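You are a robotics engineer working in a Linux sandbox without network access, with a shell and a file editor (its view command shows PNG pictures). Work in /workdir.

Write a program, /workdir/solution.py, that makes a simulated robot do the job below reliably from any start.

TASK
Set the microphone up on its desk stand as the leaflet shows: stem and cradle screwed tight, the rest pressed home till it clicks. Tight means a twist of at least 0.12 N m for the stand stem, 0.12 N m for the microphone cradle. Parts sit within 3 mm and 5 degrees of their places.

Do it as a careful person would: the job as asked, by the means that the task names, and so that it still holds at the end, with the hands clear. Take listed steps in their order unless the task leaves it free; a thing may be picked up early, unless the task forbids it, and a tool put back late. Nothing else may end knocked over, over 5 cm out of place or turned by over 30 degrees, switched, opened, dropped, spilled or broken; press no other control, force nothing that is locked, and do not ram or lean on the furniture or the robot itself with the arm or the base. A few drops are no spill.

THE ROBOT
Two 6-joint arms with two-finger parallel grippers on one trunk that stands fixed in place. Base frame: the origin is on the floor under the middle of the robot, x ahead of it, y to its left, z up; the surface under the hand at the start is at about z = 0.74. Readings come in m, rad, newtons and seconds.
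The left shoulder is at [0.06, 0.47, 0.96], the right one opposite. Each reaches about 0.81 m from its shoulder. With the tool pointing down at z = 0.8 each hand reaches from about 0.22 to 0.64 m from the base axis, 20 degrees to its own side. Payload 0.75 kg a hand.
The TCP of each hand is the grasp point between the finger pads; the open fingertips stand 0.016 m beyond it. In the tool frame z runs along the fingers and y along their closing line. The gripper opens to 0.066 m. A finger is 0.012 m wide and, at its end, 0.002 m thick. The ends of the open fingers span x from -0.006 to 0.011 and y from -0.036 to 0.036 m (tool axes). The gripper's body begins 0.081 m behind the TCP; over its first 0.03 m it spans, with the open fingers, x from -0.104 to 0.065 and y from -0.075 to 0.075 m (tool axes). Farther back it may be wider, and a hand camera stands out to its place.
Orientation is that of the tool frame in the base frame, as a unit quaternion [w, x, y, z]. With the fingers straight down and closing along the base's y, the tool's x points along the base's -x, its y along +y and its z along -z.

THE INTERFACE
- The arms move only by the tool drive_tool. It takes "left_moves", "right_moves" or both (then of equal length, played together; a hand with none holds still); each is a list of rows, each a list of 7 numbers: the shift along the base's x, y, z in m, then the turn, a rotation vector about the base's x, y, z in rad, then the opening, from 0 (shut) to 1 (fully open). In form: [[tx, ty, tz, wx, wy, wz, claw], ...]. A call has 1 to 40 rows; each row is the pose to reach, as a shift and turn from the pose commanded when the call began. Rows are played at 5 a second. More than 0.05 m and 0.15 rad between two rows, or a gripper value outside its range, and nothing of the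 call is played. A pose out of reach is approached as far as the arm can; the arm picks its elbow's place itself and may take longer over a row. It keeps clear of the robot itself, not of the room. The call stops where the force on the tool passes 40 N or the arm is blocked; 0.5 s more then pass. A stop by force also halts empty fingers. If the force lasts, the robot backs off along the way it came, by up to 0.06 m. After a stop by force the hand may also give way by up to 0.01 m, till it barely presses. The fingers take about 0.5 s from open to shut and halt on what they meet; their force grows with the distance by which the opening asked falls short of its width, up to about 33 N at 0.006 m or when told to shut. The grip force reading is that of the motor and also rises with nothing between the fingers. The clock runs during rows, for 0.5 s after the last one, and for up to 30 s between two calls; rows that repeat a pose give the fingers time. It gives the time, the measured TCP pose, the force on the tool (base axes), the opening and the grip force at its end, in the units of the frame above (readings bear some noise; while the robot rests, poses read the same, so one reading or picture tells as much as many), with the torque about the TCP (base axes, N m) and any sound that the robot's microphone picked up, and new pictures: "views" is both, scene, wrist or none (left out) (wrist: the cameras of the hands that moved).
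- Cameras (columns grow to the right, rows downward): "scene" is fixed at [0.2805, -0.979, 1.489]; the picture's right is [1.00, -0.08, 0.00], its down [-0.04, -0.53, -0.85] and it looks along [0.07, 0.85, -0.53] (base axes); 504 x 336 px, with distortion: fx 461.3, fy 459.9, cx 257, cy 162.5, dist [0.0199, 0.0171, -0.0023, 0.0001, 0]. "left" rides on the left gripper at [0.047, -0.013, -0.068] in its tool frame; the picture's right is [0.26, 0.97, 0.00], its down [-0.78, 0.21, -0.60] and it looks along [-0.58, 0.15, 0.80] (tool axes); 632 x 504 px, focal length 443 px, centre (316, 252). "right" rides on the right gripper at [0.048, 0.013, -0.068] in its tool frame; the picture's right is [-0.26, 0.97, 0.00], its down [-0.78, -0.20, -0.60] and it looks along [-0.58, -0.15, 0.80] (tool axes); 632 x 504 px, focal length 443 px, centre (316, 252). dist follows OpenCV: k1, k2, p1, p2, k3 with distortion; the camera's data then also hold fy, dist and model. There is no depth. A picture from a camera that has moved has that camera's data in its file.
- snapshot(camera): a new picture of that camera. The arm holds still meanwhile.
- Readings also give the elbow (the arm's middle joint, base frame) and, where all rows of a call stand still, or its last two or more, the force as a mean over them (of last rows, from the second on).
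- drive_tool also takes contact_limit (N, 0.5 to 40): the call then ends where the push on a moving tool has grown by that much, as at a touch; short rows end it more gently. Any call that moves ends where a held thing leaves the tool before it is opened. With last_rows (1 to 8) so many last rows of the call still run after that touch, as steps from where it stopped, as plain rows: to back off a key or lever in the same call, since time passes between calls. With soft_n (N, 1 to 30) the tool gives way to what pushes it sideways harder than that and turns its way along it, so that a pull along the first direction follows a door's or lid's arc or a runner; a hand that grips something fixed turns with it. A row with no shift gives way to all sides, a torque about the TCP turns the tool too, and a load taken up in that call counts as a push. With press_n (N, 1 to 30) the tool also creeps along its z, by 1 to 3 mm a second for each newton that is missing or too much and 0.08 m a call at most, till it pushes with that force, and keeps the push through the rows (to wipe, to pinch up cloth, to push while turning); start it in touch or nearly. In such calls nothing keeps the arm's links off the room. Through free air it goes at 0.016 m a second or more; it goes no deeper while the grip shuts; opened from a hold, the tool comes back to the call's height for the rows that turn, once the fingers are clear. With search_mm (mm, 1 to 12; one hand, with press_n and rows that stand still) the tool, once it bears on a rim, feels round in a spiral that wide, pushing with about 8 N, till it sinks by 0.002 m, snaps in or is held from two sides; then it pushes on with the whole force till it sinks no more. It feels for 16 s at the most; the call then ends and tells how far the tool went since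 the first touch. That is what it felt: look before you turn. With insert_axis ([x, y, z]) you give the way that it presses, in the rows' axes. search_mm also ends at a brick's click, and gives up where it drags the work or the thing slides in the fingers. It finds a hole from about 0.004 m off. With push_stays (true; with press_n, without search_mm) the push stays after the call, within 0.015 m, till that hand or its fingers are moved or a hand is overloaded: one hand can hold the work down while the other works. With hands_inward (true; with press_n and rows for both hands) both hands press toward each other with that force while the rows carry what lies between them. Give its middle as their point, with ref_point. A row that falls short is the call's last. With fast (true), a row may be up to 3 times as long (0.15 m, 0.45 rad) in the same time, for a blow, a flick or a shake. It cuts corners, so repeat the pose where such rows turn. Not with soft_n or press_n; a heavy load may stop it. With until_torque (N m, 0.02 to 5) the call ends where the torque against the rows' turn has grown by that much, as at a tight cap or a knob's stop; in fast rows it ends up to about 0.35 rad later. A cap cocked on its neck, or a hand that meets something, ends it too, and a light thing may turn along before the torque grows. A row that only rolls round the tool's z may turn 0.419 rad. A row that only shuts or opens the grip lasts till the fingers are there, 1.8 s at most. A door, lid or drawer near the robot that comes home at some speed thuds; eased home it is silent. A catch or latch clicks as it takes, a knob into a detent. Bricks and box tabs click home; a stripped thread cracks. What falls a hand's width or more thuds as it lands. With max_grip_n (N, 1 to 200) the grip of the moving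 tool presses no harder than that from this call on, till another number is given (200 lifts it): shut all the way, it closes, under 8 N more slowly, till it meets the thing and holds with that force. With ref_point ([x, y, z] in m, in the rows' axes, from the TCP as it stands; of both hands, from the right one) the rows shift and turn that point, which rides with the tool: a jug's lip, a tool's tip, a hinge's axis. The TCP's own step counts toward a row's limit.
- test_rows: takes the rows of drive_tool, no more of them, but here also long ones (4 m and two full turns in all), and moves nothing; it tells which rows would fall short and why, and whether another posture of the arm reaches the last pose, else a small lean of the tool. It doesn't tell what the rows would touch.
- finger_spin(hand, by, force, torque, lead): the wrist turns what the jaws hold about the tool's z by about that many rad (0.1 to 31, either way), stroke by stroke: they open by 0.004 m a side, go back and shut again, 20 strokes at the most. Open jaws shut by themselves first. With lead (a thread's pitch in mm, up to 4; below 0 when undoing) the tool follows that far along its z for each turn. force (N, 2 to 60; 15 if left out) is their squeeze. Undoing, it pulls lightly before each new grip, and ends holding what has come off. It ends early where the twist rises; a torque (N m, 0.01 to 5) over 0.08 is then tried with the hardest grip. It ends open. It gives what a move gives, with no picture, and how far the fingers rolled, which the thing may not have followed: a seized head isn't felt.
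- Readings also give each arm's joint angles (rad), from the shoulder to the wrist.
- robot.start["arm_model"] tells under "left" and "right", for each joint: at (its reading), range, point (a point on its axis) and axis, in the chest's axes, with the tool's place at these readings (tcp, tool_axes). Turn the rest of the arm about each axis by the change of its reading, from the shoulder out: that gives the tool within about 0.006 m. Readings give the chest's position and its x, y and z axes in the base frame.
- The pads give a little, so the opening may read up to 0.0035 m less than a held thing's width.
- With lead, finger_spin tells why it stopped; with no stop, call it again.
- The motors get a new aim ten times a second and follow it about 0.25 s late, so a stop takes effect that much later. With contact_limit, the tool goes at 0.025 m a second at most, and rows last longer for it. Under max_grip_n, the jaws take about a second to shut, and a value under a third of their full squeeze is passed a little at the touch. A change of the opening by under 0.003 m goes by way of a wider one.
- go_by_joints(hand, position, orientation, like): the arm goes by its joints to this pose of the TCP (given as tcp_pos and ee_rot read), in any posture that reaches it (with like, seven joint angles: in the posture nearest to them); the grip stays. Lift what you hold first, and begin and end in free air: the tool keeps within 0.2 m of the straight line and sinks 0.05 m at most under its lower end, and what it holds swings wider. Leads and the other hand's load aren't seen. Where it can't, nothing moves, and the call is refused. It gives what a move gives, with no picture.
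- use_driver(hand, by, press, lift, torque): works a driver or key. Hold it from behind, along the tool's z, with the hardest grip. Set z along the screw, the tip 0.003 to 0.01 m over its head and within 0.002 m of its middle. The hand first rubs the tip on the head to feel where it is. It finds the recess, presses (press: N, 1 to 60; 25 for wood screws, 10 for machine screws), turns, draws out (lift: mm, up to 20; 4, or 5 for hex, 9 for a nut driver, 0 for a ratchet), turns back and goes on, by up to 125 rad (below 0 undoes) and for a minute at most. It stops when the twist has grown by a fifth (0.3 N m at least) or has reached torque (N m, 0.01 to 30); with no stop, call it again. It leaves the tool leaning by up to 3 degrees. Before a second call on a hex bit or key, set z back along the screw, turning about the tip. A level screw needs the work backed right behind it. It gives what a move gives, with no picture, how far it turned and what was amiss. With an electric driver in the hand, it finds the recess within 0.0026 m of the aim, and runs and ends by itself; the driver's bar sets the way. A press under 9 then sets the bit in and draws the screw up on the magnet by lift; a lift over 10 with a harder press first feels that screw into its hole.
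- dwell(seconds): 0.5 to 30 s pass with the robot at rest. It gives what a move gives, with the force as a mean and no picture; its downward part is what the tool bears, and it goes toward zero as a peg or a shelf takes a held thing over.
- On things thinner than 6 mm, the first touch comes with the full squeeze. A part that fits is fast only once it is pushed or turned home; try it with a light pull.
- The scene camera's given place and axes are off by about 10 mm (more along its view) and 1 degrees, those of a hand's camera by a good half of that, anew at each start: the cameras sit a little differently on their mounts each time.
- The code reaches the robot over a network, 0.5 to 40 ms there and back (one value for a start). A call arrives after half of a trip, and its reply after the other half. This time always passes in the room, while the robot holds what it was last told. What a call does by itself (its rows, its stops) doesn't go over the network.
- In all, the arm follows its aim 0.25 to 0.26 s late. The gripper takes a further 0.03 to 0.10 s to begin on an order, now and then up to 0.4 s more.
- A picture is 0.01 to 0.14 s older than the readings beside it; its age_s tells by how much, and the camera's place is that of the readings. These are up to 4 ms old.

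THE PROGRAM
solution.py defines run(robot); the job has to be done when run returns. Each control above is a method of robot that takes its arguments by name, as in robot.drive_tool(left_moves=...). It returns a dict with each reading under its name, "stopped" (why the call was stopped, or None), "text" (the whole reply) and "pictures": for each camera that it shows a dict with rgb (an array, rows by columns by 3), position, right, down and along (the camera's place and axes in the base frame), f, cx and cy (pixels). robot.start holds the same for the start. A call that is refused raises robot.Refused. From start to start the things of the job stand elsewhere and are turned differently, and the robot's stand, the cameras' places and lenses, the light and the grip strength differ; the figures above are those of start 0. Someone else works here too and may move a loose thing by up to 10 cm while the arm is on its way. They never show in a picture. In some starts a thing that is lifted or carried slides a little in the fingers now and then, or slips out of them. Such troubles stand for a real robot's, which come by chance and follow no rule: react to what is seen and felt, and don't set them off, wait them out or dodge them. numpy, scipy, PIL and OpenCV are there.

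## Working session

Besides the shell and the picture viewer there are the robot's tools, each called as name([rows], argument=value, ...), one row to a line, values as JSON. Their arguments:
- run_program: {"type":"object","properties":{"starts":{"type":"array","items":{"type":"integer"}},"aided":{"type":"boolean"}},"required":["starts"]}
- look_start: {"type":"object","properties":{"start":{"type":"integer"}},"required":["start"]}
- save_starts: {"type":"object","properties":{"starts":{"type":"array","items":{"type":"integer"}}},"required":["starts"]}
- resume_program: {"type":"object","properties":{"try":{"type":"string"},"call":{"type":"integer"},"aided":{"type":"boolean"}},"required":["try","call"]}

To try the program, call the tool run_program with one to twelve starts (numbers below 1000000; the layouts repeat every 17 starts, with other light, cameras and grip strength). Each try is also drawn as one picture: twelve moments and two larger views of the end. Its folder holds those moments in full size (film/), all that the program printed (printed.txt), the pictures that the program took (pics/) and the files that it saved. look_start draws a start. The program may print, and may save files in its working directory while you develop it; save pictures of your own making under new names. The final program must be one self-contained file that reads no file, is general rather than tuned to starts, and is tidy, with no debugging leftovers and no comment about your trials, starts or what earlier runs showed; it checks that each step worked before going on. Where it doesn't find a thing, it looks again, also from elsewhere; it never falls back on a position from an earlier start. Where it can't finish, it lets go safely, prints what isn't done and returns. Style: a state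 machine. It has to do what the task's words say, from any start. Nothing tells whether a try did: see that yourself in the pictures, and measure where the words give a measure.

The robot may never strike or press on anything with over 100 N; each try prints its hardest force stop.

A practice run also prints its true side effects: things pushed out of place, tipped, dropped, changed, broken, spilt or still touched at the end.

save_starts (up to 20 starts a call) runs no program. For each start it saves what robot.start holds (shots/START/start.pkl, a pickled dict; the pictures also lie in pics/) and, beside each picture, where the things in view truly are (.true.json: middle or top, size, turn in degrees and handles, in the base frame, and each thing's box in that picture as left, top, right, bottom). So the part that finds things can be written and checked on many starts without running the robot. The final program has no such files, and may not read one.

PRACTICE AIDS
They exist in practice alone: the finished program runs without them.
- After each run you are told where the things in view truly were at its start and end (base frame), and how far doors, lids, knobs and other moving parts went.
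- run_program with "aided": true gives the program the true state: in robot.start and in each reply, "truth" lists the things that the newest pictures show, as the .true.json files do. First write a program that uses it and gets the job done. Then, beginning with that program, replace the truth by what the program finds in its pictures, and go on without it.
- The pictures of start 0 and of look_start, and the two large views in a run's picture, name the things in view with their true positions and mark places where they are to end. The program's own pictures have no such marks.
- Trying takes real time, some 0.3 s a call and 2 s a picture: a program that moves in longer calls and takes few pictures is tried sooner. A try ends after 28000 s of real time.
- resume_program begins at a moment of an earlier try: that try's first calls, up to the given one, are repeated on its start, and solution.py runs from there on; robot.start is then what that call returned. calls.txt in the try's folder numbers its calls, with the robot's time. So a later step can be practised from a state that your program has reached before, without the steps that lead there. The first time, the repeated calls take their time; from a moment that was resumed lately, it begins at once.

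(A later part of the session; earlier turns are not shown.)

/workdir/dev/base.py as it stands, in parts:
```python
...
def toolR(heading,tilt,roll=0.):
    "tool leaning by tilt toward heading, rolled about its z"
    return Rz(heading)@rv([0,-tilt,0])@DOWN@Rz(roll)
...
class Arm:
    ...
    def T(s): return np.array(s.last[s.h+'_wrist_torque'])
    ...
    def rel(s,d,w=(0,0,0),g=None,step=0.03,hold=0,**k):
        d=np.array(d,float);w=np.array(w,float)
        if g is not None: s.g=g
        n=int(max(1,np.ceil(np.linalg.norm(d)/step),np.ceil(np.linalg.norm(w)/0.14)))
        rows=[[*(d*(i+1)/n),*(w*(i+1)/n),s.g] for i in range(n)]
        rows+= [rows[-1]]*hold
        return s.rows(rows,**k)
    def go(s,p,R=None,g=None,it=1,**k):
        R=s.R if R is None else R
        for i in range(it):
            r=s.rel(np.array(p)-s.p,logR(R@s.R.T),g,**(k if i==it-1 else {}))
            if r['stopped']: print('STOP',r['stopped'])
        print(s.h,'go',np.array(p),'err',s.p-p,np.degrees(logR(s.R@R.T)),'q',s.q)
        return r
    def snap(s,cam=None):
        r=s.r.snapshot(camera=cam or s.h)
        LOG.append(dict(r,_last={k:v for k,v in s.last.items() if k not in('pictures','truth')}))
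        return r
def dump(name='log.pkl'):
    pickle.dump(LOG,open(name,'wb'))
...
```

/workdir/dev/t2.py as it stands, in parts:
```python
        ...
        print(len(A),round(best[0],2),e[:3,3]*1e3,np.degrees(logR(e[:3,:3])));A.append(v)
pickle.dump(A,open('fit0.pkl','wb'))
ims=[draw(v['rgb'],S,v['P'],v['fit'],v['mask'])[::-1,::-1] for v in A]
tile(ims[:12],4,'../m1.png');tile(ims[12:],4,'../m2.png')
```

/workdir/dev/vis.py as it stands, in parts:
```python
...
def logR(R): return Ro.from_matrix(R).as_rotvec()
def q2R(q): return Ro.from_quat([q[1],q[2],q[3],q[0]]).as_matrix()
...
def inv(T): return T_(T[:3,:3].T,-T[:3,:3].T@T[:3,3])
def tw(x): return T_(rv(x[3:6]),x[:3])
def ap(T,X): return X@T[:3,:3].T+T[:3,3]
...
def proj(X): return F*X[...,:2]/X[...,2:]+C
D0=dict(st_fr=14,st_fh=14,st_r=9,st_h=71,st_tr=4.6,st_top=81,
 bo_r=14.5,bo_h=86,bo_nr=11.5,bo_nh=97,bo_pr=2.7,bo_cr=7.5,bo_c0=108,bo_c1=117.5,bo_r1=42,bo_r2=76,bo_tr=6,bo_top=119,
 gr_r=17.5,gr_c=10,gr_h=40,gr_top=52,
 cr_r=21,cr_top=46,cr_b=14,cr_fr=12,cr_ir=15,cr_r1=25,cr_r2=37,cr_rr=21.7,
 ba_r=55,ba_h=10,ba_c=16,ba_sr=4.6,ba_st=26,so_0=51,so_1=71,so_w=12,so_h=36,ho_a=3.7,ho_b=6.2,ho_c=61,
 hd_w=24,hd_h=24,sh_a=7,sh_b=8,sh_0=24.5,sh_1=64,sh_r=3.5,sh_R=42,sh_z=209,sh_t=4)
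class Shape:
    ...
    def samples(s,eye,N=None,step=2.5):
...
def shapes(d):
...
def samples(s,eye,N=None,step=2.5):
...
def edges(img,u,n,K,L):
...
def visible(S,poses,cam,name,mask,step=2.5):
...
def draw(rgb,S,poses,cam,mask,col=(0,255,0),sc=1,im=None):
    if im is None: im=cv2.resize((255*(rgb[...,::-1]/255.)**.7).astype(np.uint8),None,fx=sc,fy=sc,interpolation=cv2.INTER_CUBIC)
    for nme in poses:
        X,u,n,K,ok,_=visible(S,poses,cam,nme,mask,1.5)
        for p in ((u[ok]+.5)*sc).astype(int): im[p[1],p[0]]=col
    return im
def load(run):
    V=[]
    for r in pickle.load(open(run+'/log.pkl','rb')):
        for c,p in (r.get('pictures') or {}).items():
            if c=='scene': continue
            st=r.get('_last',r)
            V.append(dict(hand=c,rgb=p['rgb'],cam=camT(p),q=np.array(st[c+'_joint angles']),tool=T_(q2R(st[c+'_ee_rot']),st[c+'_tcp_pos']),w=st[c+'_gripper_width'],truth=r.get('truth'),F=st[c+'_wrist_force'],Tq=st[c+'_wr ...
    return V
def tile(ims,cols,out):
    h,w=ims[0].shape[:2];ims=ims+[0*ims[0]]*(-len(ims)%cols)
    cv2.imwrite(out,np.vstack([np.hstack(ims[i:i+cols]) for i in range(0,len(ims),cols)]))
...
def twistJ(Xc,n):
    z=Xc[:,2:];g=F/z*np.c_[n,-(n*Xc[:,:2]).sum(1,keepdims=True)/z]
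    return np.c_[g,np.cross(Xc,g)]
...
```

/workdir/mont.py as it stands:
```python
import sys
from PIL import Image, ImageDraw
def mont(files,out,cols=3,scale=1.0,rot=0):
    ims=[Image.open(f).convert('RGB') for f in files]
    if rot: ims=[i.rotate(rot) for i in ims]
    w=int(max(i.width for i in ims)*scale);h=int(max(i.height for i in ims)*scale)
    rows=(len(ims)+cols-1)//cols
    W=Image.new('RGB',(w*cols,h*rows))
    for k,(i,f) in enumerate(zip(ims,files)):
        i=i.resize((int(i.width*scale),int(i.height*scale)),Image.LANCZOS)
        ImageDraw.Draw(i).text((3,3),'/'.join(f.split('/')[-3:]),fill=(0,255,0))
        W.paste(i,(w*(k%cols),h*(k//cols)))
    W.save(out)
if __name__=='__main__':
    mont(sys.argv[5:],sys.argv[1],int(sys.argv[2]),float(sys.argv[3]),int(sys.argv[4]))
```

View /workdir/m1.png

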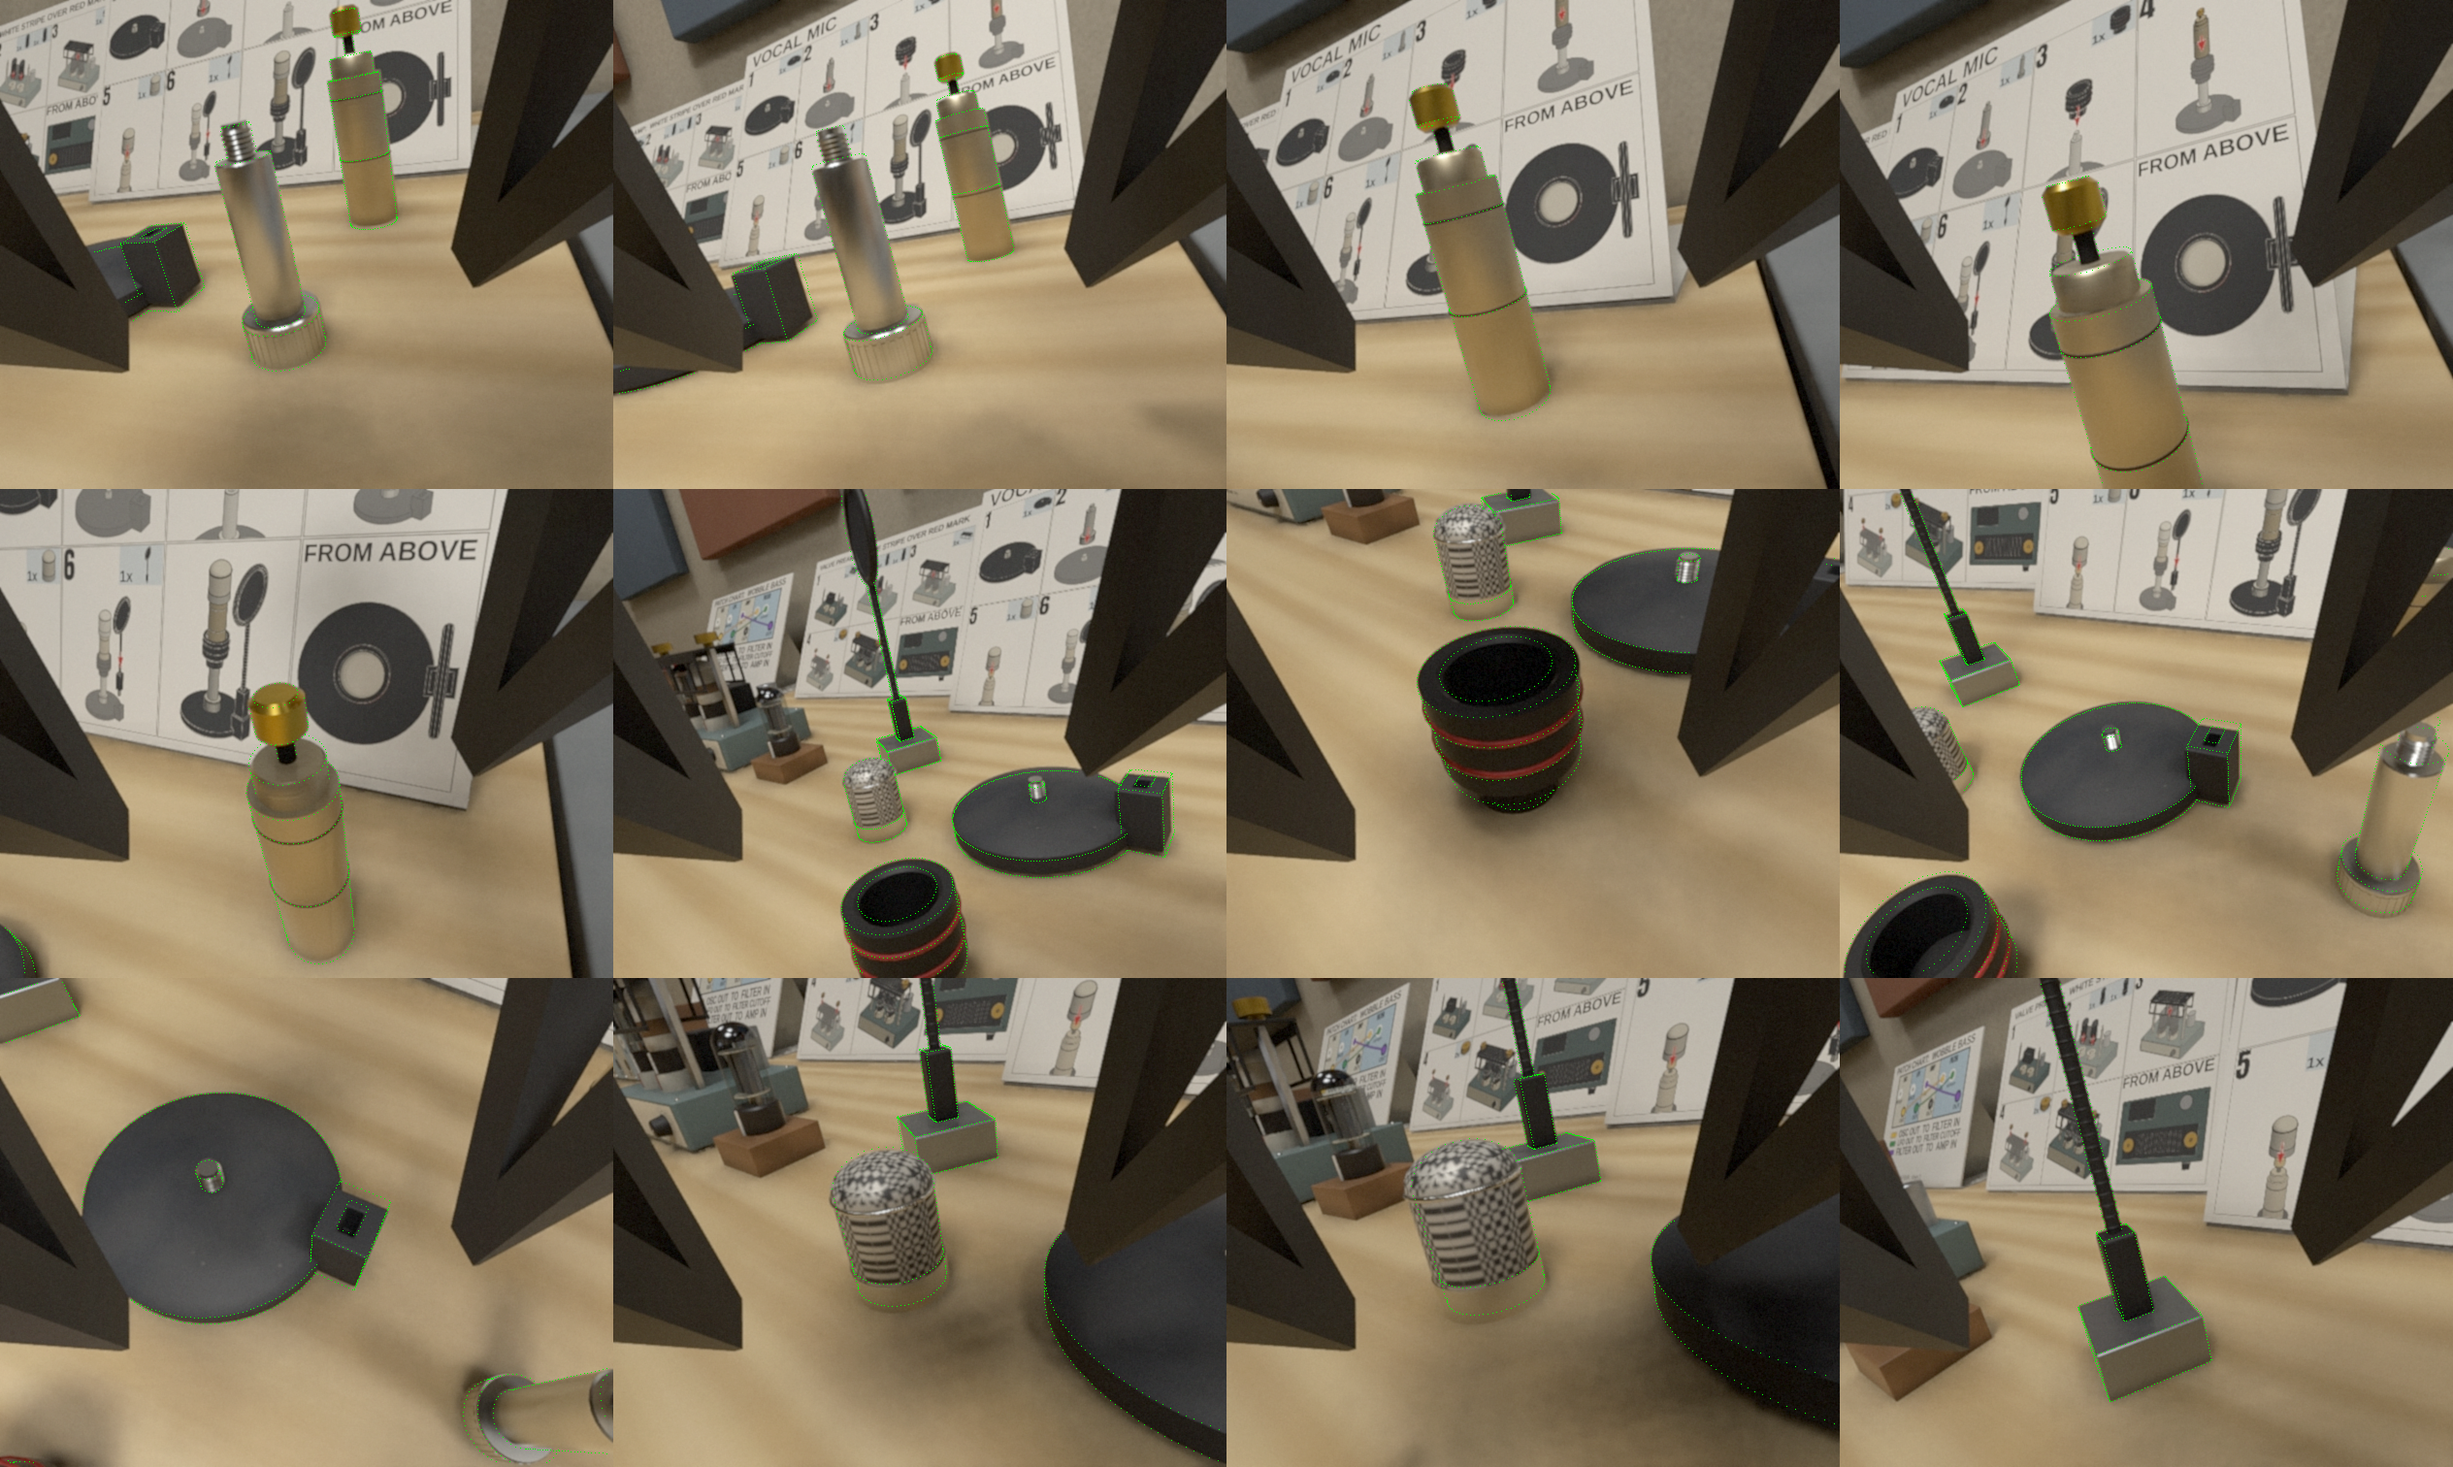

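```bash
cd /workdir; cat > dev/t3.py <<'E'
from vis import *
import vis,sys
A=pickle.load(open('fit0.pkl','rb'))
A=[v for i,v in enumerate(A) if i not in(3,16,17,18,19)]
d=dict(D0);keys=list(d);fixed={'ba_r':.1,'hd_w':.1,'hd_h':.2,'st_top':.3,'bo_top':.3,'gr_top':.3,'cr_top':.3,'so_h':.5}
PS={id(v['P']):v['P'] for v in A};P0={k:{n:T.copy() for n,T in P.items()} for k,P in PS.items()}
names=list(shapes(d));oi={(k,n):len(keys)+3*(i*7+j) for i,k in enumerate(PS) for j,n in enumerate(names)}
n0=len(keys)+3*7*len(PS);N=n0+6*len(A)+3
for it,L in enumerate((6,6,5,4,4,3,3,3,3)):
    S=shapes(d);Sd={k:shapes({**d,k:d[k]+.05}) for k in keys};Js=[];ds=[];ws=[]
    for vi,v in enumerate(A):
        img=cv2.GaussianBlur(v['rgb'].astype(np.float32),(0,0),.7);cam=v['fit'];P=v['P']
        for nme in P:
            X,u,n,K,ok,cnt=visible(S,P,cam,nme,v['mask'],1.5)
            if ok.sum()<3: continue
            dd,ww=edges(img,u[ok],n[ok],K[ok],L);To=inv(cam)@P[nme];eye=inv(To)[:3,3]*1e3
            J=np.zeros((ok.sum(),N));J[:,n0+6*vi:n0+6*vi+6]=twistJ(ap(To,X[ok]*1e-3),n[ok])
            for ki,k in enumerate(keys):
                if k[:2] in{'stem':['st'],'body':['bo'],'grille':['gr'],'cradle':['cr'],'base':['ba','so','ho'],'holder':['hd'],'shield':['sh']}[nme]:
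                    X2=samples(Sd[k][nme],eye,cnt)[0];J[:,ki]=((proj(ap(To,X2[ok]*1e-3))-u[ok])*n[ok]).sum(1)/.05
            for j,e in enumerate(([1e-4,0,0,0,0,0],[0,1e-4,0,0,0,0],[0,0,0,0,0,1e-4])):
                if j==2 and nme in('stem','body','grille','cradle'): continue
                J[:,oi[id(P),nme]+j]=((proj(ap(To@tw(np.array(e,float)),X[ok]*1e-3))-u[ok])*n[ok]).sum(1)/1e-4
            J[:,-3]=((u[ok]-vis.C)*n[ok]).sum(1)/vis.F;J[:,-2:]=n[ok]
            Js.append(J);ds.append(dd);ws.append(ww)
    J=np.vstack(Js);dd=np.concatenate(ds);w=np.concatenate(ws);sig=np.zeros(N);x0=np.zeros(N)
    for ki,k in enumerate(keys): sig[ki]=fixed.get(k,2);x0[ki]=D0[k]-d[k]
    for (k,n),i in oi.items():
        sig[i:i+3]=[3e-4,3e-4,.005]
        if n in PS[k]: e=inv(PS[k][n])@P0[k][n];x0[i:i+3]=[e[0,3],e[1,3],logR(e[:3,:3])[2]]
    sig[n0:-3]=np.tile([.01]*3+[.05]*3,len(A));sig[-3:]=[float(sys.argv[1])]*3;x=np.zeros(N)
    for c in(L*.6,L*.4,L*.3,L*.3):
        W=w/(1+((dd-J@x)/c)**2)**2*.3;H=J.T@(J*W[:,None])+np.diag(sig**-2.);x=np.linalg.solve(H,J.T@(W*dd)+x0/sig**2)
    for ki,k in enumerate(keys): d[k]+=x[ki]
    for (k,n),i in oi.items():
        if n in PS[k]: PS[k][n]=PS[k][n]@tw(np.array([x[i],x[i+1],0,0,0,x[i+2]]))
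    for vi,v in enumerate(A): v['fit']=v['fit']@inv(tw(x[n0+6*vi:n0+6*vi+6]))
    vis.F+=x[-3];vis.C=vis.C+x[-2:]
    print(L,np.median(abs(dd[w>.3])),vis.F,vis.C)
sd=np.sqrt(np.diag(np.linalg.inv(H)))
print(' '.join(f'{k}={d[k]:.2f}({sd[i]:.2f})' for i,k in enumerate(keys)))
for v in A:
    e=inv(v['cam'])@v['fit'];print(e[:3,3]*1e3,np.degrees(logR(e[:3,:3])))
pickle.dump((A,d),open('fit1.pkl','wb'))
S=shapes(d);ims=[draw(v['rgb'],S,v['P'],v['fit'],v['mask'],sc=2)[::-1,::-1][100:900,200:900] for v in A]
tile([ims[i] for i in(1,2,5,7,9,13)],3,'../m1.png')
E
cd dev; time python3 t3.py 3;  python3 t3.py 0.01
```

```text
6 0.754297599196434 441.99671711749824 [315.5902 253.6922]
6 0.4267783761024475 442.34832727792383 [314.9449 253.9739]
5 0.3741694688796997 443.0144180374873 [315.2623 253.6061]
4 0.33776071667671204 443.0756531687612 [315.6408 253.2131]
4 0.31560519337654114 443.04819638742157 [315.7094 253.0131]
3 0.30092230439186096 443.0477373564424 [315.7623 252.9626]
3 0.2862148880958557 443.1045554520753 [315.7902 252.9558]
3 0.2815244197845459 443.1880624078799 [315.796  252.9241]
3 0.2769879549741745 443.33463934180867 [315.7765 252.9216]
st_fr=14.15(0.06) st_fh=15.41(0.15) st_r=8.91(0.04) st_h=69.33(0.18) st_tr=4.01(0.09) st_top=80.96(0.18) bo_r=14.88(0.05) bo_h=84.75(0.18) bo_nr=11.81(0.12) bo_nh=94.85(0.21) bo_pr=2.73(0.12) bo_cr=7.84(0.10) bo_c0=106.75(0.23) bo_c1=117.50(2.00) bo_r1=39.66(0.16) bo_r2=73.73(0.17) bo_tr=5.84(0.17) bo_top=118.81(0.21) gr_r=18.00(0.09) gr_c=11.63(0.21) gr_h=40.77(0.67) gr_top=52.05(0.25) cr_r=21.95(0.07) cr_top=45.70(0.18) cr_b=17.82(0.32) cr_fr=14.14(0.31) cr_ir=14.83(0.12) cr_r1=27.30(0.28) cr_r2=38.24(0.26) cr_rr=22.45(0.09) ba_r=54.95(0.06) ba_h=12.29(0.11) ba_c=19.90(0.33) ba_sr=4.98(0.09) ba_st=29.13(0.26) so_0=49.50(0.11) so_1=70.89(0.10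) so_w=10.67(0.07) so_h=35.01(0.12) ho_a=3.49(0.10) ho_b=5.43(0.15) ho_c=60.12(0.13) hd_w=23.82(0.06) hd_h=23.82(0.11) sh_a=7.35(0.07) sh_b=7.74(0.11) sh_0=24.64(0.18) sh_1=62.84(0.21) sh_r=3.26(0.04) sh_R=41.80(0.23) sh_z=209.24(0.49) sh_t=3.11(0.35)
[-1.7283 -3.7134  4.6031] [ 0.6452 -6.1488  4.9021]
[-2.8134 -2.4996  3.8152] [ 0.6424 -6.4667  4.0091]
[-2.1114 -2.2536  4.3344] [ 0.011  -6.7932  4.6484]
[ 1.677  -2.0984 10.011 ] [-1.4494 -3.5245  6.4855]
[-0.5562 -1.8864  8.2704] [-1.0951 -5.8633  5.1119]
[ 3.1643 -3.4121 10.5332] [-1.3504 -3.1537  7.4915]
[ 3.9299 -2.3333  9.8632] [-1.0211 -3.618   6.629 ]
[ 5.0731 -4.6846 11.651 ] [-0.9197 -1.8572  6.149 ]
[ 2.3796 -4.3578 10.3918] [-2.1522 -4.2352  6.1282]
[-0.242  -0.6244  5.8837] [-1.0143 -6.0904  5.1662]
[-0.201  -4.5751  8.3482] [-2.74   -4.1748  6.0439]
[-0.0748 -4.2313  5.6652] [-2.5696 -5.5126  5.4957]
[-3.9427  2.5985 -0.5077] [-1.5352 -2.9583  2.2275]
[-4.3969  2.9377 -1.6499] [-0.3747 -1.7921  2.9661]
[-3.7376  2.808  -0.8753] [-0.7016 -2.0567  2.7057]
[-3.2107  8.092  -8.2276] [-0.8751 -2.2874 -2.4425]
[-2.732   6.0544 -8.3301] [-0.9621 -2.399  -2.6808]
[-3.756   7.6626 -7.1582] [-0.9313 -1.4379 -3.4728]
[-4.7192  7.855  -7.0277] [-0.9983 -0.9679 -3.6208]
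6 0.754297599196434 443.29987782585823 [315.5    251.5002]
6 0.4304274916648865 443.29982371569065 [315.4999 251.5004]
5 0.3729233294725418 443.2997877473049 [315.4999 251.5005]
4 0.33665989339351654 443.29974613948525 [315.4999 251.5006]
4 0.31840208172798157 443.2996993119636 [315.4999 251.5007]
3 0.29534487426280975 443.2996600609623 [315.4999 251.5008]
3 0.27358296513557434 443.2996309372482 [315.5    251.5008]
3 0.26707160472869873 443.2996109488931 [315.5    251.5009]
3 0.26232677698135376 443.299597557268 [315.5   251.501]
st_fr=14.15(0.06) st_fh=15.43(0.15) st_r=8.91(0.04) st_h=69.27(0.17) st_tr=4.00(0.10) st_top=80.94(0.17) bo_r=14.87(0.05) bo_h=84.72(0.16) bo_nr=11.81(0.12) bo_nh=94.79(0.19) bo_pr=2.73(0.12) bo_cr=7.84(0.10) bo_c0=106.67(0.21) bo_c1=117.50(2.00) bo_r1=39.65(0.15) bo_r2=73.71(0.17) bo_tr=5.84(0.17) bo_top=118.74(0.18) gr_r=17.99(0.08) gr_c=11.61(0.21) gr_h=40.96(0.70) gr_top=52.11(0.25) cr_r=21.92(0.06) cr_top=45.77(0.17) cr_b=17.76(0.30) cr_fr=14.38(0.21) cr_ir=14.84(0.12) cr_r1=27.29(0.26) cr_r2=38.30(0.24) cr_rr=22.44(0.08) ba_r=54.95(0.06) ba_h=12.38(0.11) ba_c=20.07(0.27) ba_sr=5.01(0.09) ba_st=29.30(0.24) so_0=49.48(0.11) so_1=70.85(0.10) so_w=10.69(0.07) so_h=35.06(0.12) ho_a=3.48(0.10) ho_b=5.42(0.15) ho_c=60.09(0.13) hd_w=23.81(0.05) hd_h=23.81(0.11) sh_a=7.35(0.07) sh_b=7.72(0.10) sh_0=24.66(0.17) sh_1=62.83(0.20) sh_r=3.25(0.04) sh_R=41.68(0.21) sh_z=209.07(0.45) sh_t=3.13(0.35)
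[-1.6313 -3.6862  4.6037] [ 0.8257 -6.1993  4.9208]
[-2.7231 -2.4664  3.8564] [ 0.829  -6.5183  4.0213]
[-2.1287 -2.4889  4.4464] [ 0.1082 -6.8107  4.6408]
[ 1.5937 -2.2924 10.1705] [-1.3405 -3.509   6.4648]
[-0.5275 -1.8251  8.5036] [-0.9035 -5.9003  5.1138]
[ 4.4865 -3.2898 10.2547] [-1.1651 -3.8491  6.6604]
[ 3.9355 -2.4027  9.9768] [-0.8636 -3.631   6.6174]
[ 4.6985 -4.5309 11.6282] [-0.7054 -1.7722  6.1645]
[ 2.3956 -4.4516 10.5067] [-2.0002 -4.2734  6.1332]
[-0.0246 -0.4459  5.6548] [-0.7892 -6.1672  5.1798]
[-0.2631 -4.5455  8.6399] [-2.5471 -4.1871  6.0338]
[-0.2176 -4.3808  6.2562] [-2.403  -5.5131  5.4834]
[-4.1092  2.8353 -0.0094] [-1.3134 -2.9546  2.2088]
[-4.4181  2.955  -1.4697] [-0.185  -1.8068  2.9521]
[-3.6716  2.5395 -0.3734] [-0.5673 -2.0922  2.7091]
[-3.2119  7.9311 -8.0072] [-0.7364 -2.3318 -2.4305]
[-2.8278  5.8743 -8.2267] [-0.8495 -2.4134 -2.6721]
[-3.7908  7.4993 -7.1085] [-0.8072 -1.4656 -3.484 ]
[-4.7682  7.6706 -6.9071] [-0.8879 -0.9897 -3.6259]
real	0m5.502s
user	0m6.949s
sys	0m0.208s
```

View /workdir/m1.png

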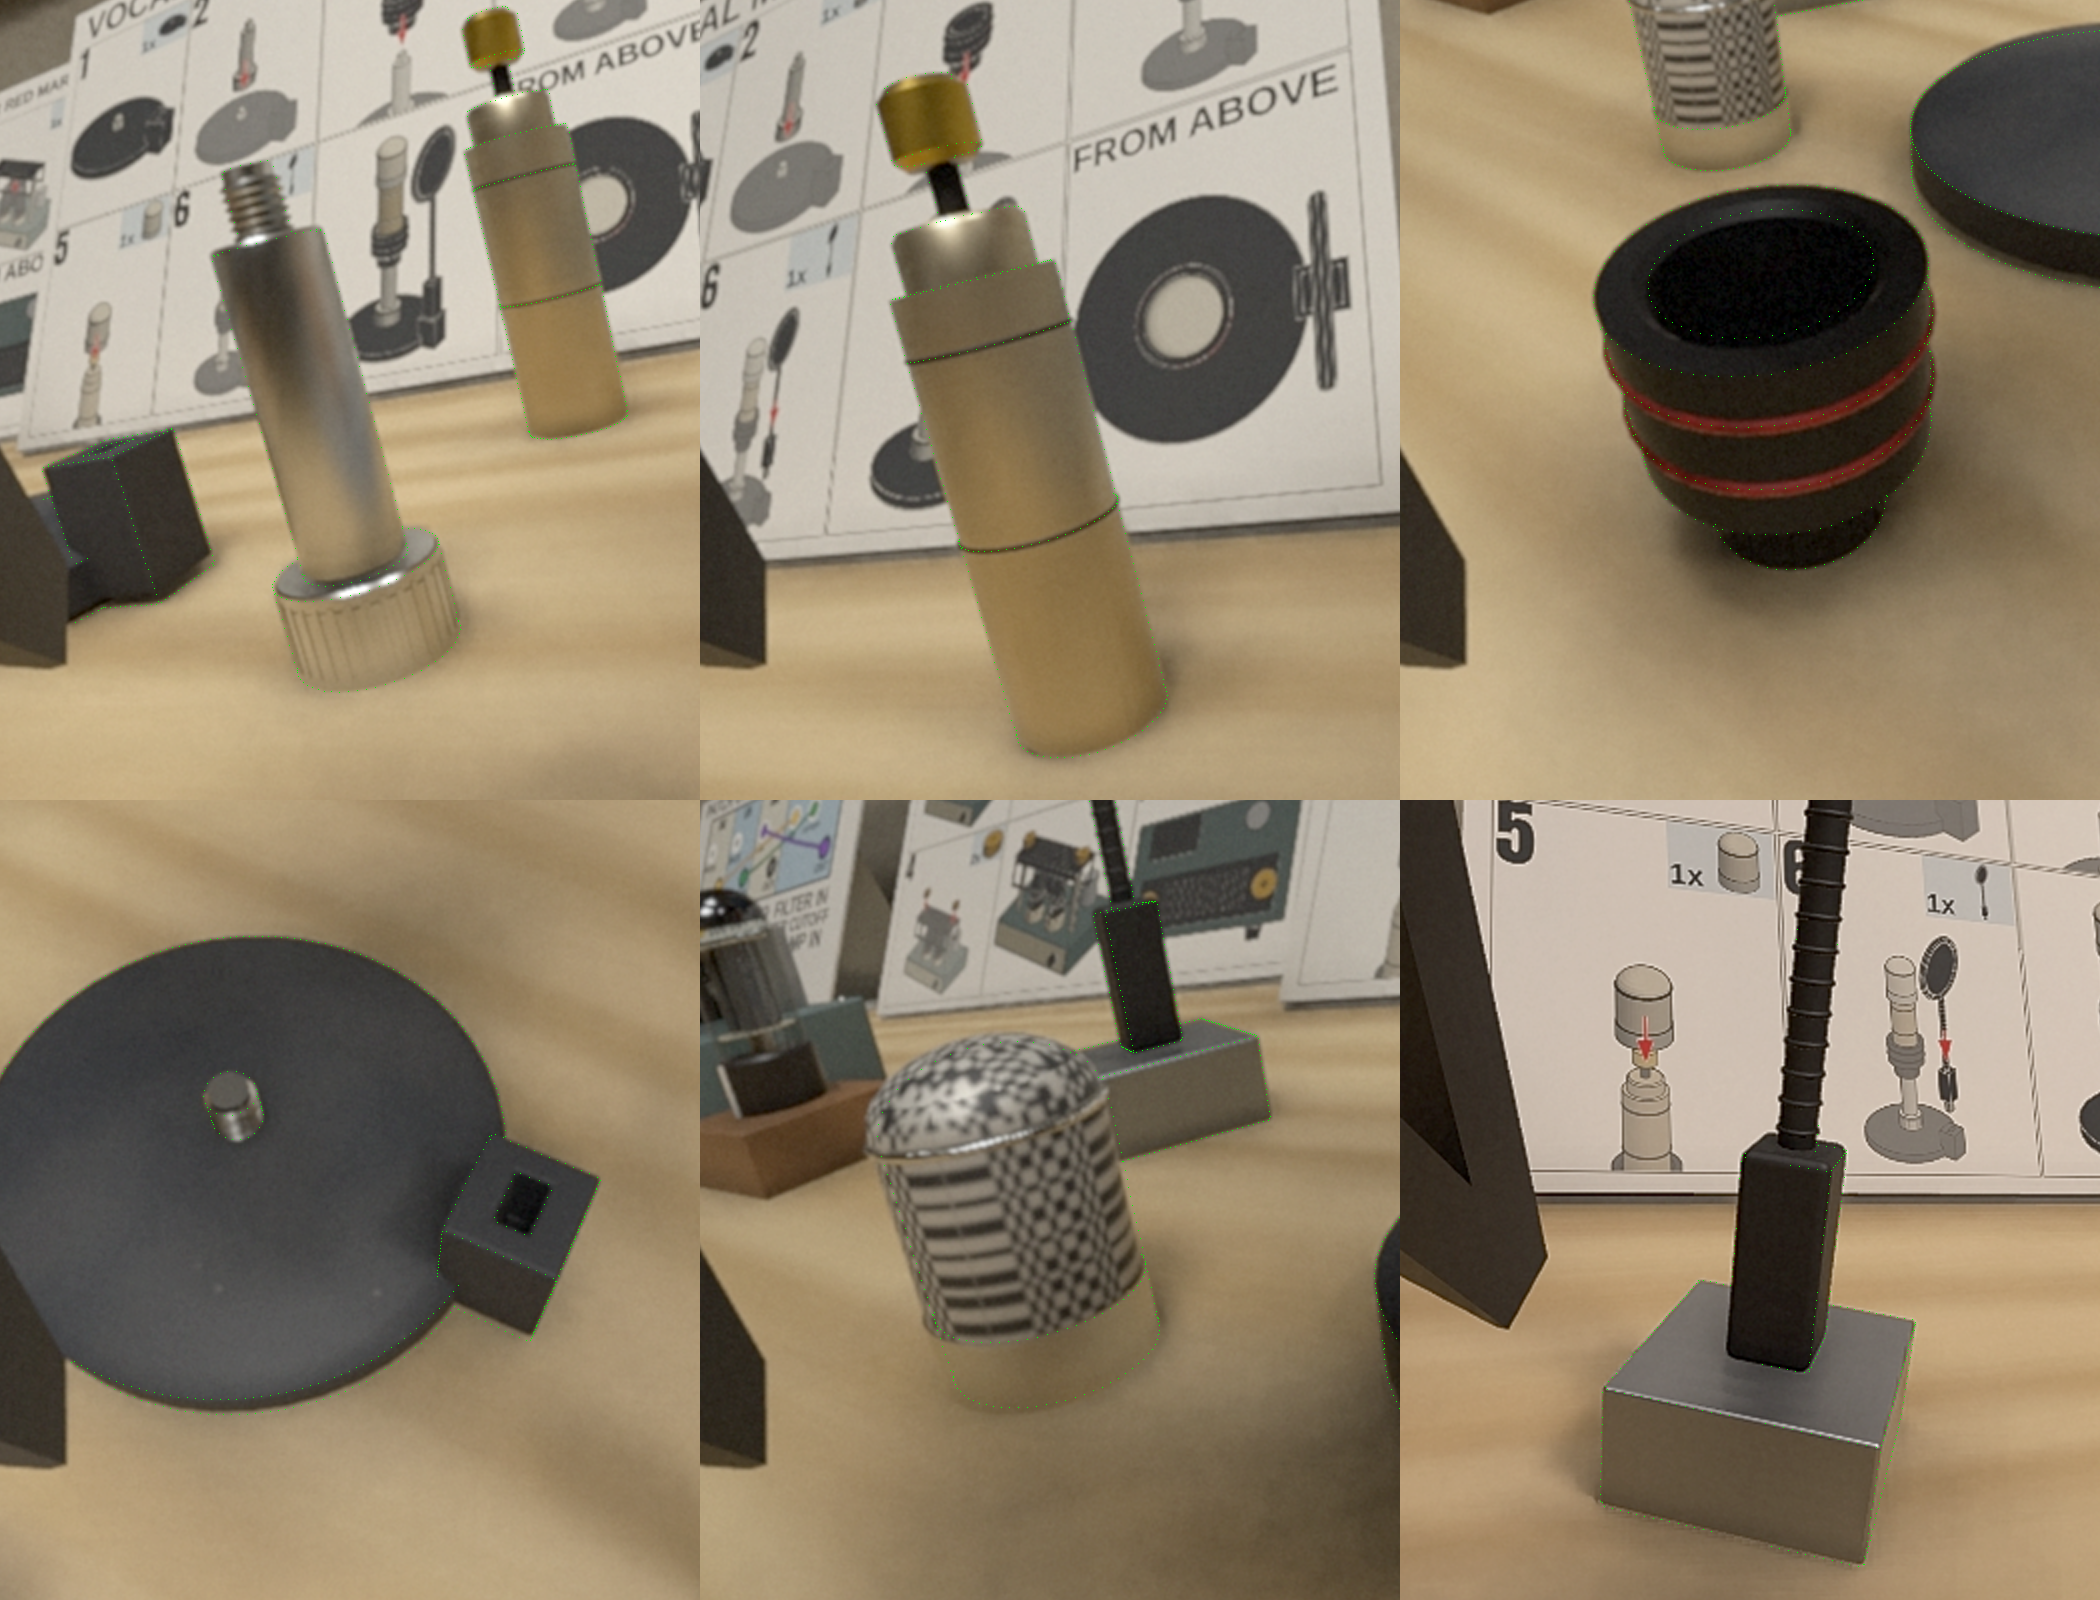

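```bash
cd /workdir; cat > dev/kin.py <<'E'
class Chain:
    def __init__(s,start,h):
        m=start['arm_model'][h];k=[0,1,3,4,5,6];o=np.array(start['chest position'])
        s.at=np.array(m['at'])[k];s.rng=np.array(m['range'])[k];s.pt=np.array(m['point'])[k]+o
        s.ax=np.array(m['axis'])[k];s.ax/=np.linalg.norm(s.ax,axis=1)[:,None]
        u,_,v=np.linalg.svd(np.array(m['tool_axes']).T);s.T0=np.eye(4);s.T0[:3,:3]=u@v;s.T0[:3,3]=np.array(m['tcp'])+o
    def fk(s,q):
        T=np.eye(4);P=[];A=[]
        for a,p,d in zip(s.ax,s.pt,q-s.at):
            P.append(T[:3,:3]@p+T[:3,3]);A.append(T[:3,:3]@a);E=np.eye(4);E[:3,:3]=cv2.Rodrigues(a*d)[0];E[:3,3]=p-E[:3,:3]@p;T=T@E
        return T@s.T0,np.array(P),np.array(A)
    def ik(s,p,R,q):
        q=np.array(q,float)
        for i in range(40):
            T,P,A=s.fk(q);e=np.r_[p-T[:3,3],logR(R@T[:3,:3].T)]
            if abs(e).max()<1e-5: break
            J=np.vstack([np.cross(A,T[:3,3]-P).T,A.T]);d=np.linalg.solve(J.T@J+1e-5*np.eye(6),J.T@e);q+=d*min(1,.4/abs(d).max())
        return q if abs(e).max()<1e-3 and (q>s.rng[:,0]).all() and (q<s.rng[:,1]).all() else None
E
cat > dev/t4.py <<'E'
from vis import *
exec(open('kin.py').read())
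st=pickle.load(open('../shots/4/start.pkl','rb'))
for h in('left','right'):
    c=Chain(st,h);T,P,A=c.fk(np.zeros(6));print(T,P,A,sep='\n')
    for r in pickle.load(open('../runs/004_start4/log.pkl','rb'))[::6]:
        if 'clock' in r:
            T=c.fk(np.array(r[h+'_joint angles'])[[0,1,3,4,5,6]])[0];print((T[:3,3]-r[h+'_tcp_pos'])*1e3,np.degrees(logR(T[:3,:3]@q2R(r[h+'_ee_rot']).T)))
E
cd dev; python3 t4.py; cd ..
cat > dev/e3.py <<'E'
def run(robot):
    A=Arm(robot,'right');B=Arm(robot,'left')
    def look(pt,heading,tilt,dist,roll=0):
        R=toolR(heading,tilt,roll)
        al=R@np.array([-0.576,-0.153,0.803]); c=np.array(pt)-dist*al
        p=c-R@np.array([0.0475,0.0127,-0.0685])
        A.go(p,R,it=2); A.snap()
    A.go([0.3,-0.3,1.1],toolR(0.9,0.5))
    B.go([0.32,0.12,1.05],toolR(0,0))
    look([0.32,0.12,1.17],1.35,0.95,0.40)
    B.go([0.32,0.12,1.05],toolR(0,0),g=0.0);A.snap()
    B.go([0.32,0.12,1.05],toolR(-np.pi/2,0),g=1.0);A.snap()
    B.go([0.32,0.12,1.05],toolR(-np.pi/2,0),g=0.0);A.snap()
    B.go([0.32,0.12,1.05],toolR(-np.pi,0),g=1.0);A.snap()
    B.go([0.32,0.12,1.05],toolR(-np.pi/2,0),g=1.0);
    B.go([0.32,0.12,1.05],toolR(np.pi/2-.1,0),g=1.0);A.snap()
    # finger views against the table
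    B.go([0.25,0.4,1.1],toolR(0,0))
    A.go([0.24,-0.25,0.9],toolR(0.5,0.0))
    for g in (1,.8,.6,.4,.25,.1,0):
        A.rel([0,0,0],g=g,hold=2);A.snap()
    # push the base from the front
    A.go([0.36,-0.12,0.9],toolR(0.0,0.0))
    A.go([0.36,-0.12,0.762],toolR(0.0,0.0),it=2);A.snap()
    for i in range(8):
        r=A.rel([0.006,0,0],hold=2);print(A.p,A.F,r['stopped'],[(t['centre'],t['yaw']) for t in r['truth'] if t['name']=='stand base'])
    A.rel([-0.03,0,0]);A.rel([0,0,0.1]);A.snap()
    dump()
E
cat dev/base.py dev/e3.py > solution.py
```

```text
[[ 1.      0.0008 -0.0008  0.1192]
 [-0.0008  1.     -0.0001  0.4701]
 [ 0.0008  0.0001  1.      1.76  ]
 [ 0.      0.      0.      1.    ]]
[[0.0598 0.4701 0.9121]
 [0.0598 0.4701 0.9602]
 [0.1193 0.4701 1.2602]
 [0.1194 0.4701 1.4602]
 [0.1193 0.4701 1.5602]
 [0.1192 0.4701 1.665 ]]
[[ 0.      0.     -1.    ]
 [-0.      1.      0.    ]
 [-0.      1.     -0.    ]
 [ 0.      0.0001 -1.    ]
 [-0.      1.      0.0001]
 [-0.      0.0001 -1.    ]]
[-0.2786  0.0853  0.2185] [-0.0453  0.0594 -0.0224]
[-0.3588  0.0244  0.0195] [0.0081 0.0055 0.0198]
[-0.1313  0.5483  0.3048] [ 0.1019 -0.108   0.1353]
[0.0018 0.4628 0.2957] [ 0.0964 -0.0524  0.0198]
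[0.0018 0.4628 0.2957] [ 0.0964 -0.0524  0.0198]
[0.1635 0.1224 0.5905] [-0.0177 -0.0868  0.0797]
[[ 1.     -0.0007 -0.0009  0.1193]
 [ 0.0007  1.      0.     -0.4699]
 [ 0.0009 -0.      1.      1.76  ]
 [ 0.      0.      0.      1.    ]]
[[ 0.0598 -0.4699  0.9122]
 [ 0.0598 -0.4699  0.9602]
 [ 0.1193 -0.4699  1.2602]
 [ 0.1194 -0.4699  1.4603]
 [ 0.1194 -0.4699  1.5603]
 [ 0.1194 -0.4699  1.665 ]]
[[ 0.      0.      1.    ]
 [-0.      1.      0.    ]
 [-0.      1.     -0.    ]
 [-0.0001  0.      1.    ]
 [-0.      1.      0.    ]
 [-0.0001  0.      1.    ]]
[-0.6987  0.1679  0.6382] [-0.0067 -0.0067  0.0791]
[-0.0878  0.1518  0.5456] [ 0.0217  0.0032 -0.0234]
[-0.1077  0.1954  0.0652] [-0.0704 -0.0498 -0.1143]
[-0.4248  0.4287  0.2709] [ 0.0464 -0.009   0.0594]
[-0.0124 -0.2864  0.3317] [-0.0502 -0.0709 -0.0196]
[-0.0005 -0.0694 -0.2278] [-0.0336  0.0404  0.0908]
```

run_program(starts=[5], aided=true)

```text
start 5: the program ran to its end; ended at 50 s after 47 calls; force stops 0; side effects: none; picture: runs/005_start5/film.png
truly, at the start (base frame, m): stand stem middle [0.496, -0.011, 0.78], turned -37.0 degrees; microphone cradle middle [0.575, -0.226, 0.763], turned 5.0 degrees; microphone body middle [0.328, -0.008, 0.799], turned -114.0 degrees; mesh grille middle [0.3, -0.227, 0.766], turned 59.0 degrees; pop shield middle [0.579, -0.045, 0.869], turned -56.0 degrees; thumb nut middle [0.456, 0.277, 0.892], turned -90.0 degrees; new valve middle [0.45, 0.17, 0.791], turned -90.0 degrees; valve holder middle [0.45, 0.17, 0.751], turned -90.0 degrees; cassette album middle [0.435, -0.485, 0.774], turned -22.0 degrees; stand base middle [0.44, -0.128, 0.758], turned -90.0 degrees; valve guard middle [0.456, 0.345, 0.859], turned -90.0 degrees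; milky valve middle [0.456, 0.319, 0.828], turned -90.0 degrees; preamp gain knob middle [0.413, 0.281, 0.764], turned to -140.0 degrees (shut -140.0, open 140.0); valve middle [0.456, 0.371, 0.828], turned -90.0 degrees; shield holder middle [0.579, -0.045, 0.752], turned -56.0 degrees; valve preamp middle [0.48, 0.345, 0.817], turned -90.0 degrees
truly, at the end (base frame, m): stand stem middle [0.496, -0.011, 0.78], turned -37.0 degrees; microphone cradle middle [0.575, -0.226, 0.763], turned 5.0 degrees; microphone body middle [0.328, -0.008, 0.799], turned -114.0 degrees; mesh grille middle [0.3, -0.227, 0.766], turned 59.0 degrees; pop shield middle [0.579, -0.045, 0.869], turned -56.0 degrees; stand base middle [0.445, -0.126, 0.758], turned -95.0 degrees; shield holder middle [0.579, -0.045, 0.752], turned -56.0 degrees; thumb nut middle [0.456, 0.413, 0.892], turned -90.0 degrees; new valve middle [0.45, 0.17, 0.791], turned -90.0 degrees; valve holder middle [0.45, 0.17, 0.751], turned -90.0 degrees; valve guard middle [0.456, 0.345, 0.859], turned -90.0 degrees; thumb nut middle [0.456, 0.277, 0.892], turned -90.0 degrees; valve middle [0.456, 0.371, 0.828], turned -90.0 degrees; milky valve middle [0.456, 0.319, 0.828], turned -90.0 degrees; cassette album middle [0.435, -0.485, 0.774], turned -22.0 degrees; preamp gain knob middle [0.413, 0.281, 0.764], turned to -140.0 degrees (shut -140.0, open 140.0)
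truly, parts that move: preamp gain knob turns from -140 (shut) to 140 (open) degrees: -140 at the start, -140 to -140 on the way, -140 at the end
right go [ 0.3 -0.3  1.1] err [0.0016 0.0007 0.0008] [0.1962 0.4227 0.1984] q [ 0.476 -0.501  0.     1.99   0.222  1.206 -0.459]
left go [0.32 0.12 1.05] err [ 0.0011 -0.0031 -0.0053] [0.4584 0.4584 0.2292] q [0.934 0.286 0.    1.239 0.    1.628 0.937]
right go [ 0.2044 -0.1737  1.1682] err [-0.0007  0.0008  0.0017] [ 0.3551 -0.1907  0.3373] q [ 0.901 -0.602  0.     2.026  0.489  0.874 -0.606]
left go [0.32 0.12 1.05] err [ 0.0002 -0.0002 -0.0004] [ 0.      0.     -0.4584] q [0.932 0.267 0.    1.25  0.002 1.625 0.923]
left go [0.32 0.12 1.05] err [-0.0028  0.0046  0.0089] [-0.1621  2.1068  0.3241] q [ 0.916  0.264  0.     1.227  0.031  1.672 -0.646]
left go [0.32 0.12 1.05] err [ 0.001  -0.0004  0.0048] [-0.5673 -0.081  -0.3242] q [ 0.929  0.264  0.     1.237  0.003  1.63  -0.648]
left go [0.32 0.12 1.05] err [-0.0001 -0.0015 -0.0025] [-0.3438  0.8021  0.3438] q [ 0.929  0.272  0.     1.251  0.014  1.621 -2.208]
left go [0.32 0.12 1.05] err [ 0.0007  0.0023 -0.0029] [ 0.9725  0.4862 -0.4862] q [ 0.93   0.276  0.     1.248 -0.003  1.637 -0.651]
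left go [0.32 0.12 1.05] err [-0.0003 -0.0001  0.0001] [1.7594 1.1284 0.1382] q [ 0.934  0.293  0.     1.211 -0.002  1.672  2.405]
left go [0.25 0.4  1.1 ] err [ 0.0016 -0.0011  0.0083] [-0.2292  1.375   0.4583] q [ 0.342 -0.482  0.     1.869  0.012  1.777  0.353]
right go [ 0.24 -0.25  0.9 ] err [-0.0014  0.0031  0.0036] [ 0.5053 -1.053   0.1746] q [ 0.902 -0.101  0.     2.238 -0.01   0.988  0.403]
right go [ 0.36 -0.12  0.9 ] err [ 0.0009 -0.0035 -0.0049] [-0.6875  0.1146  0.3438] q [ 0.857  0.442  0.     1.508 -0.005  1.203  0.853]
right go [ 0.36  -0.12   0.762] err [0.0003 0.     0.0003] [ 0.2292  0.     -0.2292] q [0.86  0.672 0.    1.609 0.003 0.859 0.862]
[ 0.3626 -0.1197  0.7594] [-5.5 -6.1  1.8] None [([0.44, -0.128, 0.758], -90.0)]
[ 0.3686 -0.1203  0.7595] [-5.9 -6.3  2.7] None [([0.44, -0.128, 0.758], -90.0)]
[ 0.3747 -0.1204  0.7598] [-6.  -5.6  1.8] None [([0.44, -0.128, 0.758], -90.0)]
[ 0.3812 -0.1198  0.7599] [-5.3 -5.8  2.2] None [([0.44, -0.128, 0.758], -90.0)]
[ 0.3831 -0.1184  0.76  ] [-9.8 -9.6  7.9] None [([0.44, -0.128, 0.758], -90.0)]
[ 0.3833 -0.1179  0.7599] [-14.2 -12.9   9.1] None [([0.44, -0.128, 0.758], -90.0)]
[ 0.3849 -0.1153  0.7599] [-16.5 -12.6  10.2] None [([0.441, -0.127, 0.758], -91.0)]
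[ 0.3892 -0.1109  0.7601] [-15.1  -9.3   6.9] None [([0.445, -0.126, 0.758], -95.0)]
```

```bash
cd /workdir; python3 mont.py m1.png 3 1 180 $(ls runs/005_start5/pics/*right.png | tail -n +2 | head -6); python3 mont.py m2.png 3 1 180 $(ls runs/005_start5/pics/*right.png | tail -n +8)
```

```text
(no output)
```

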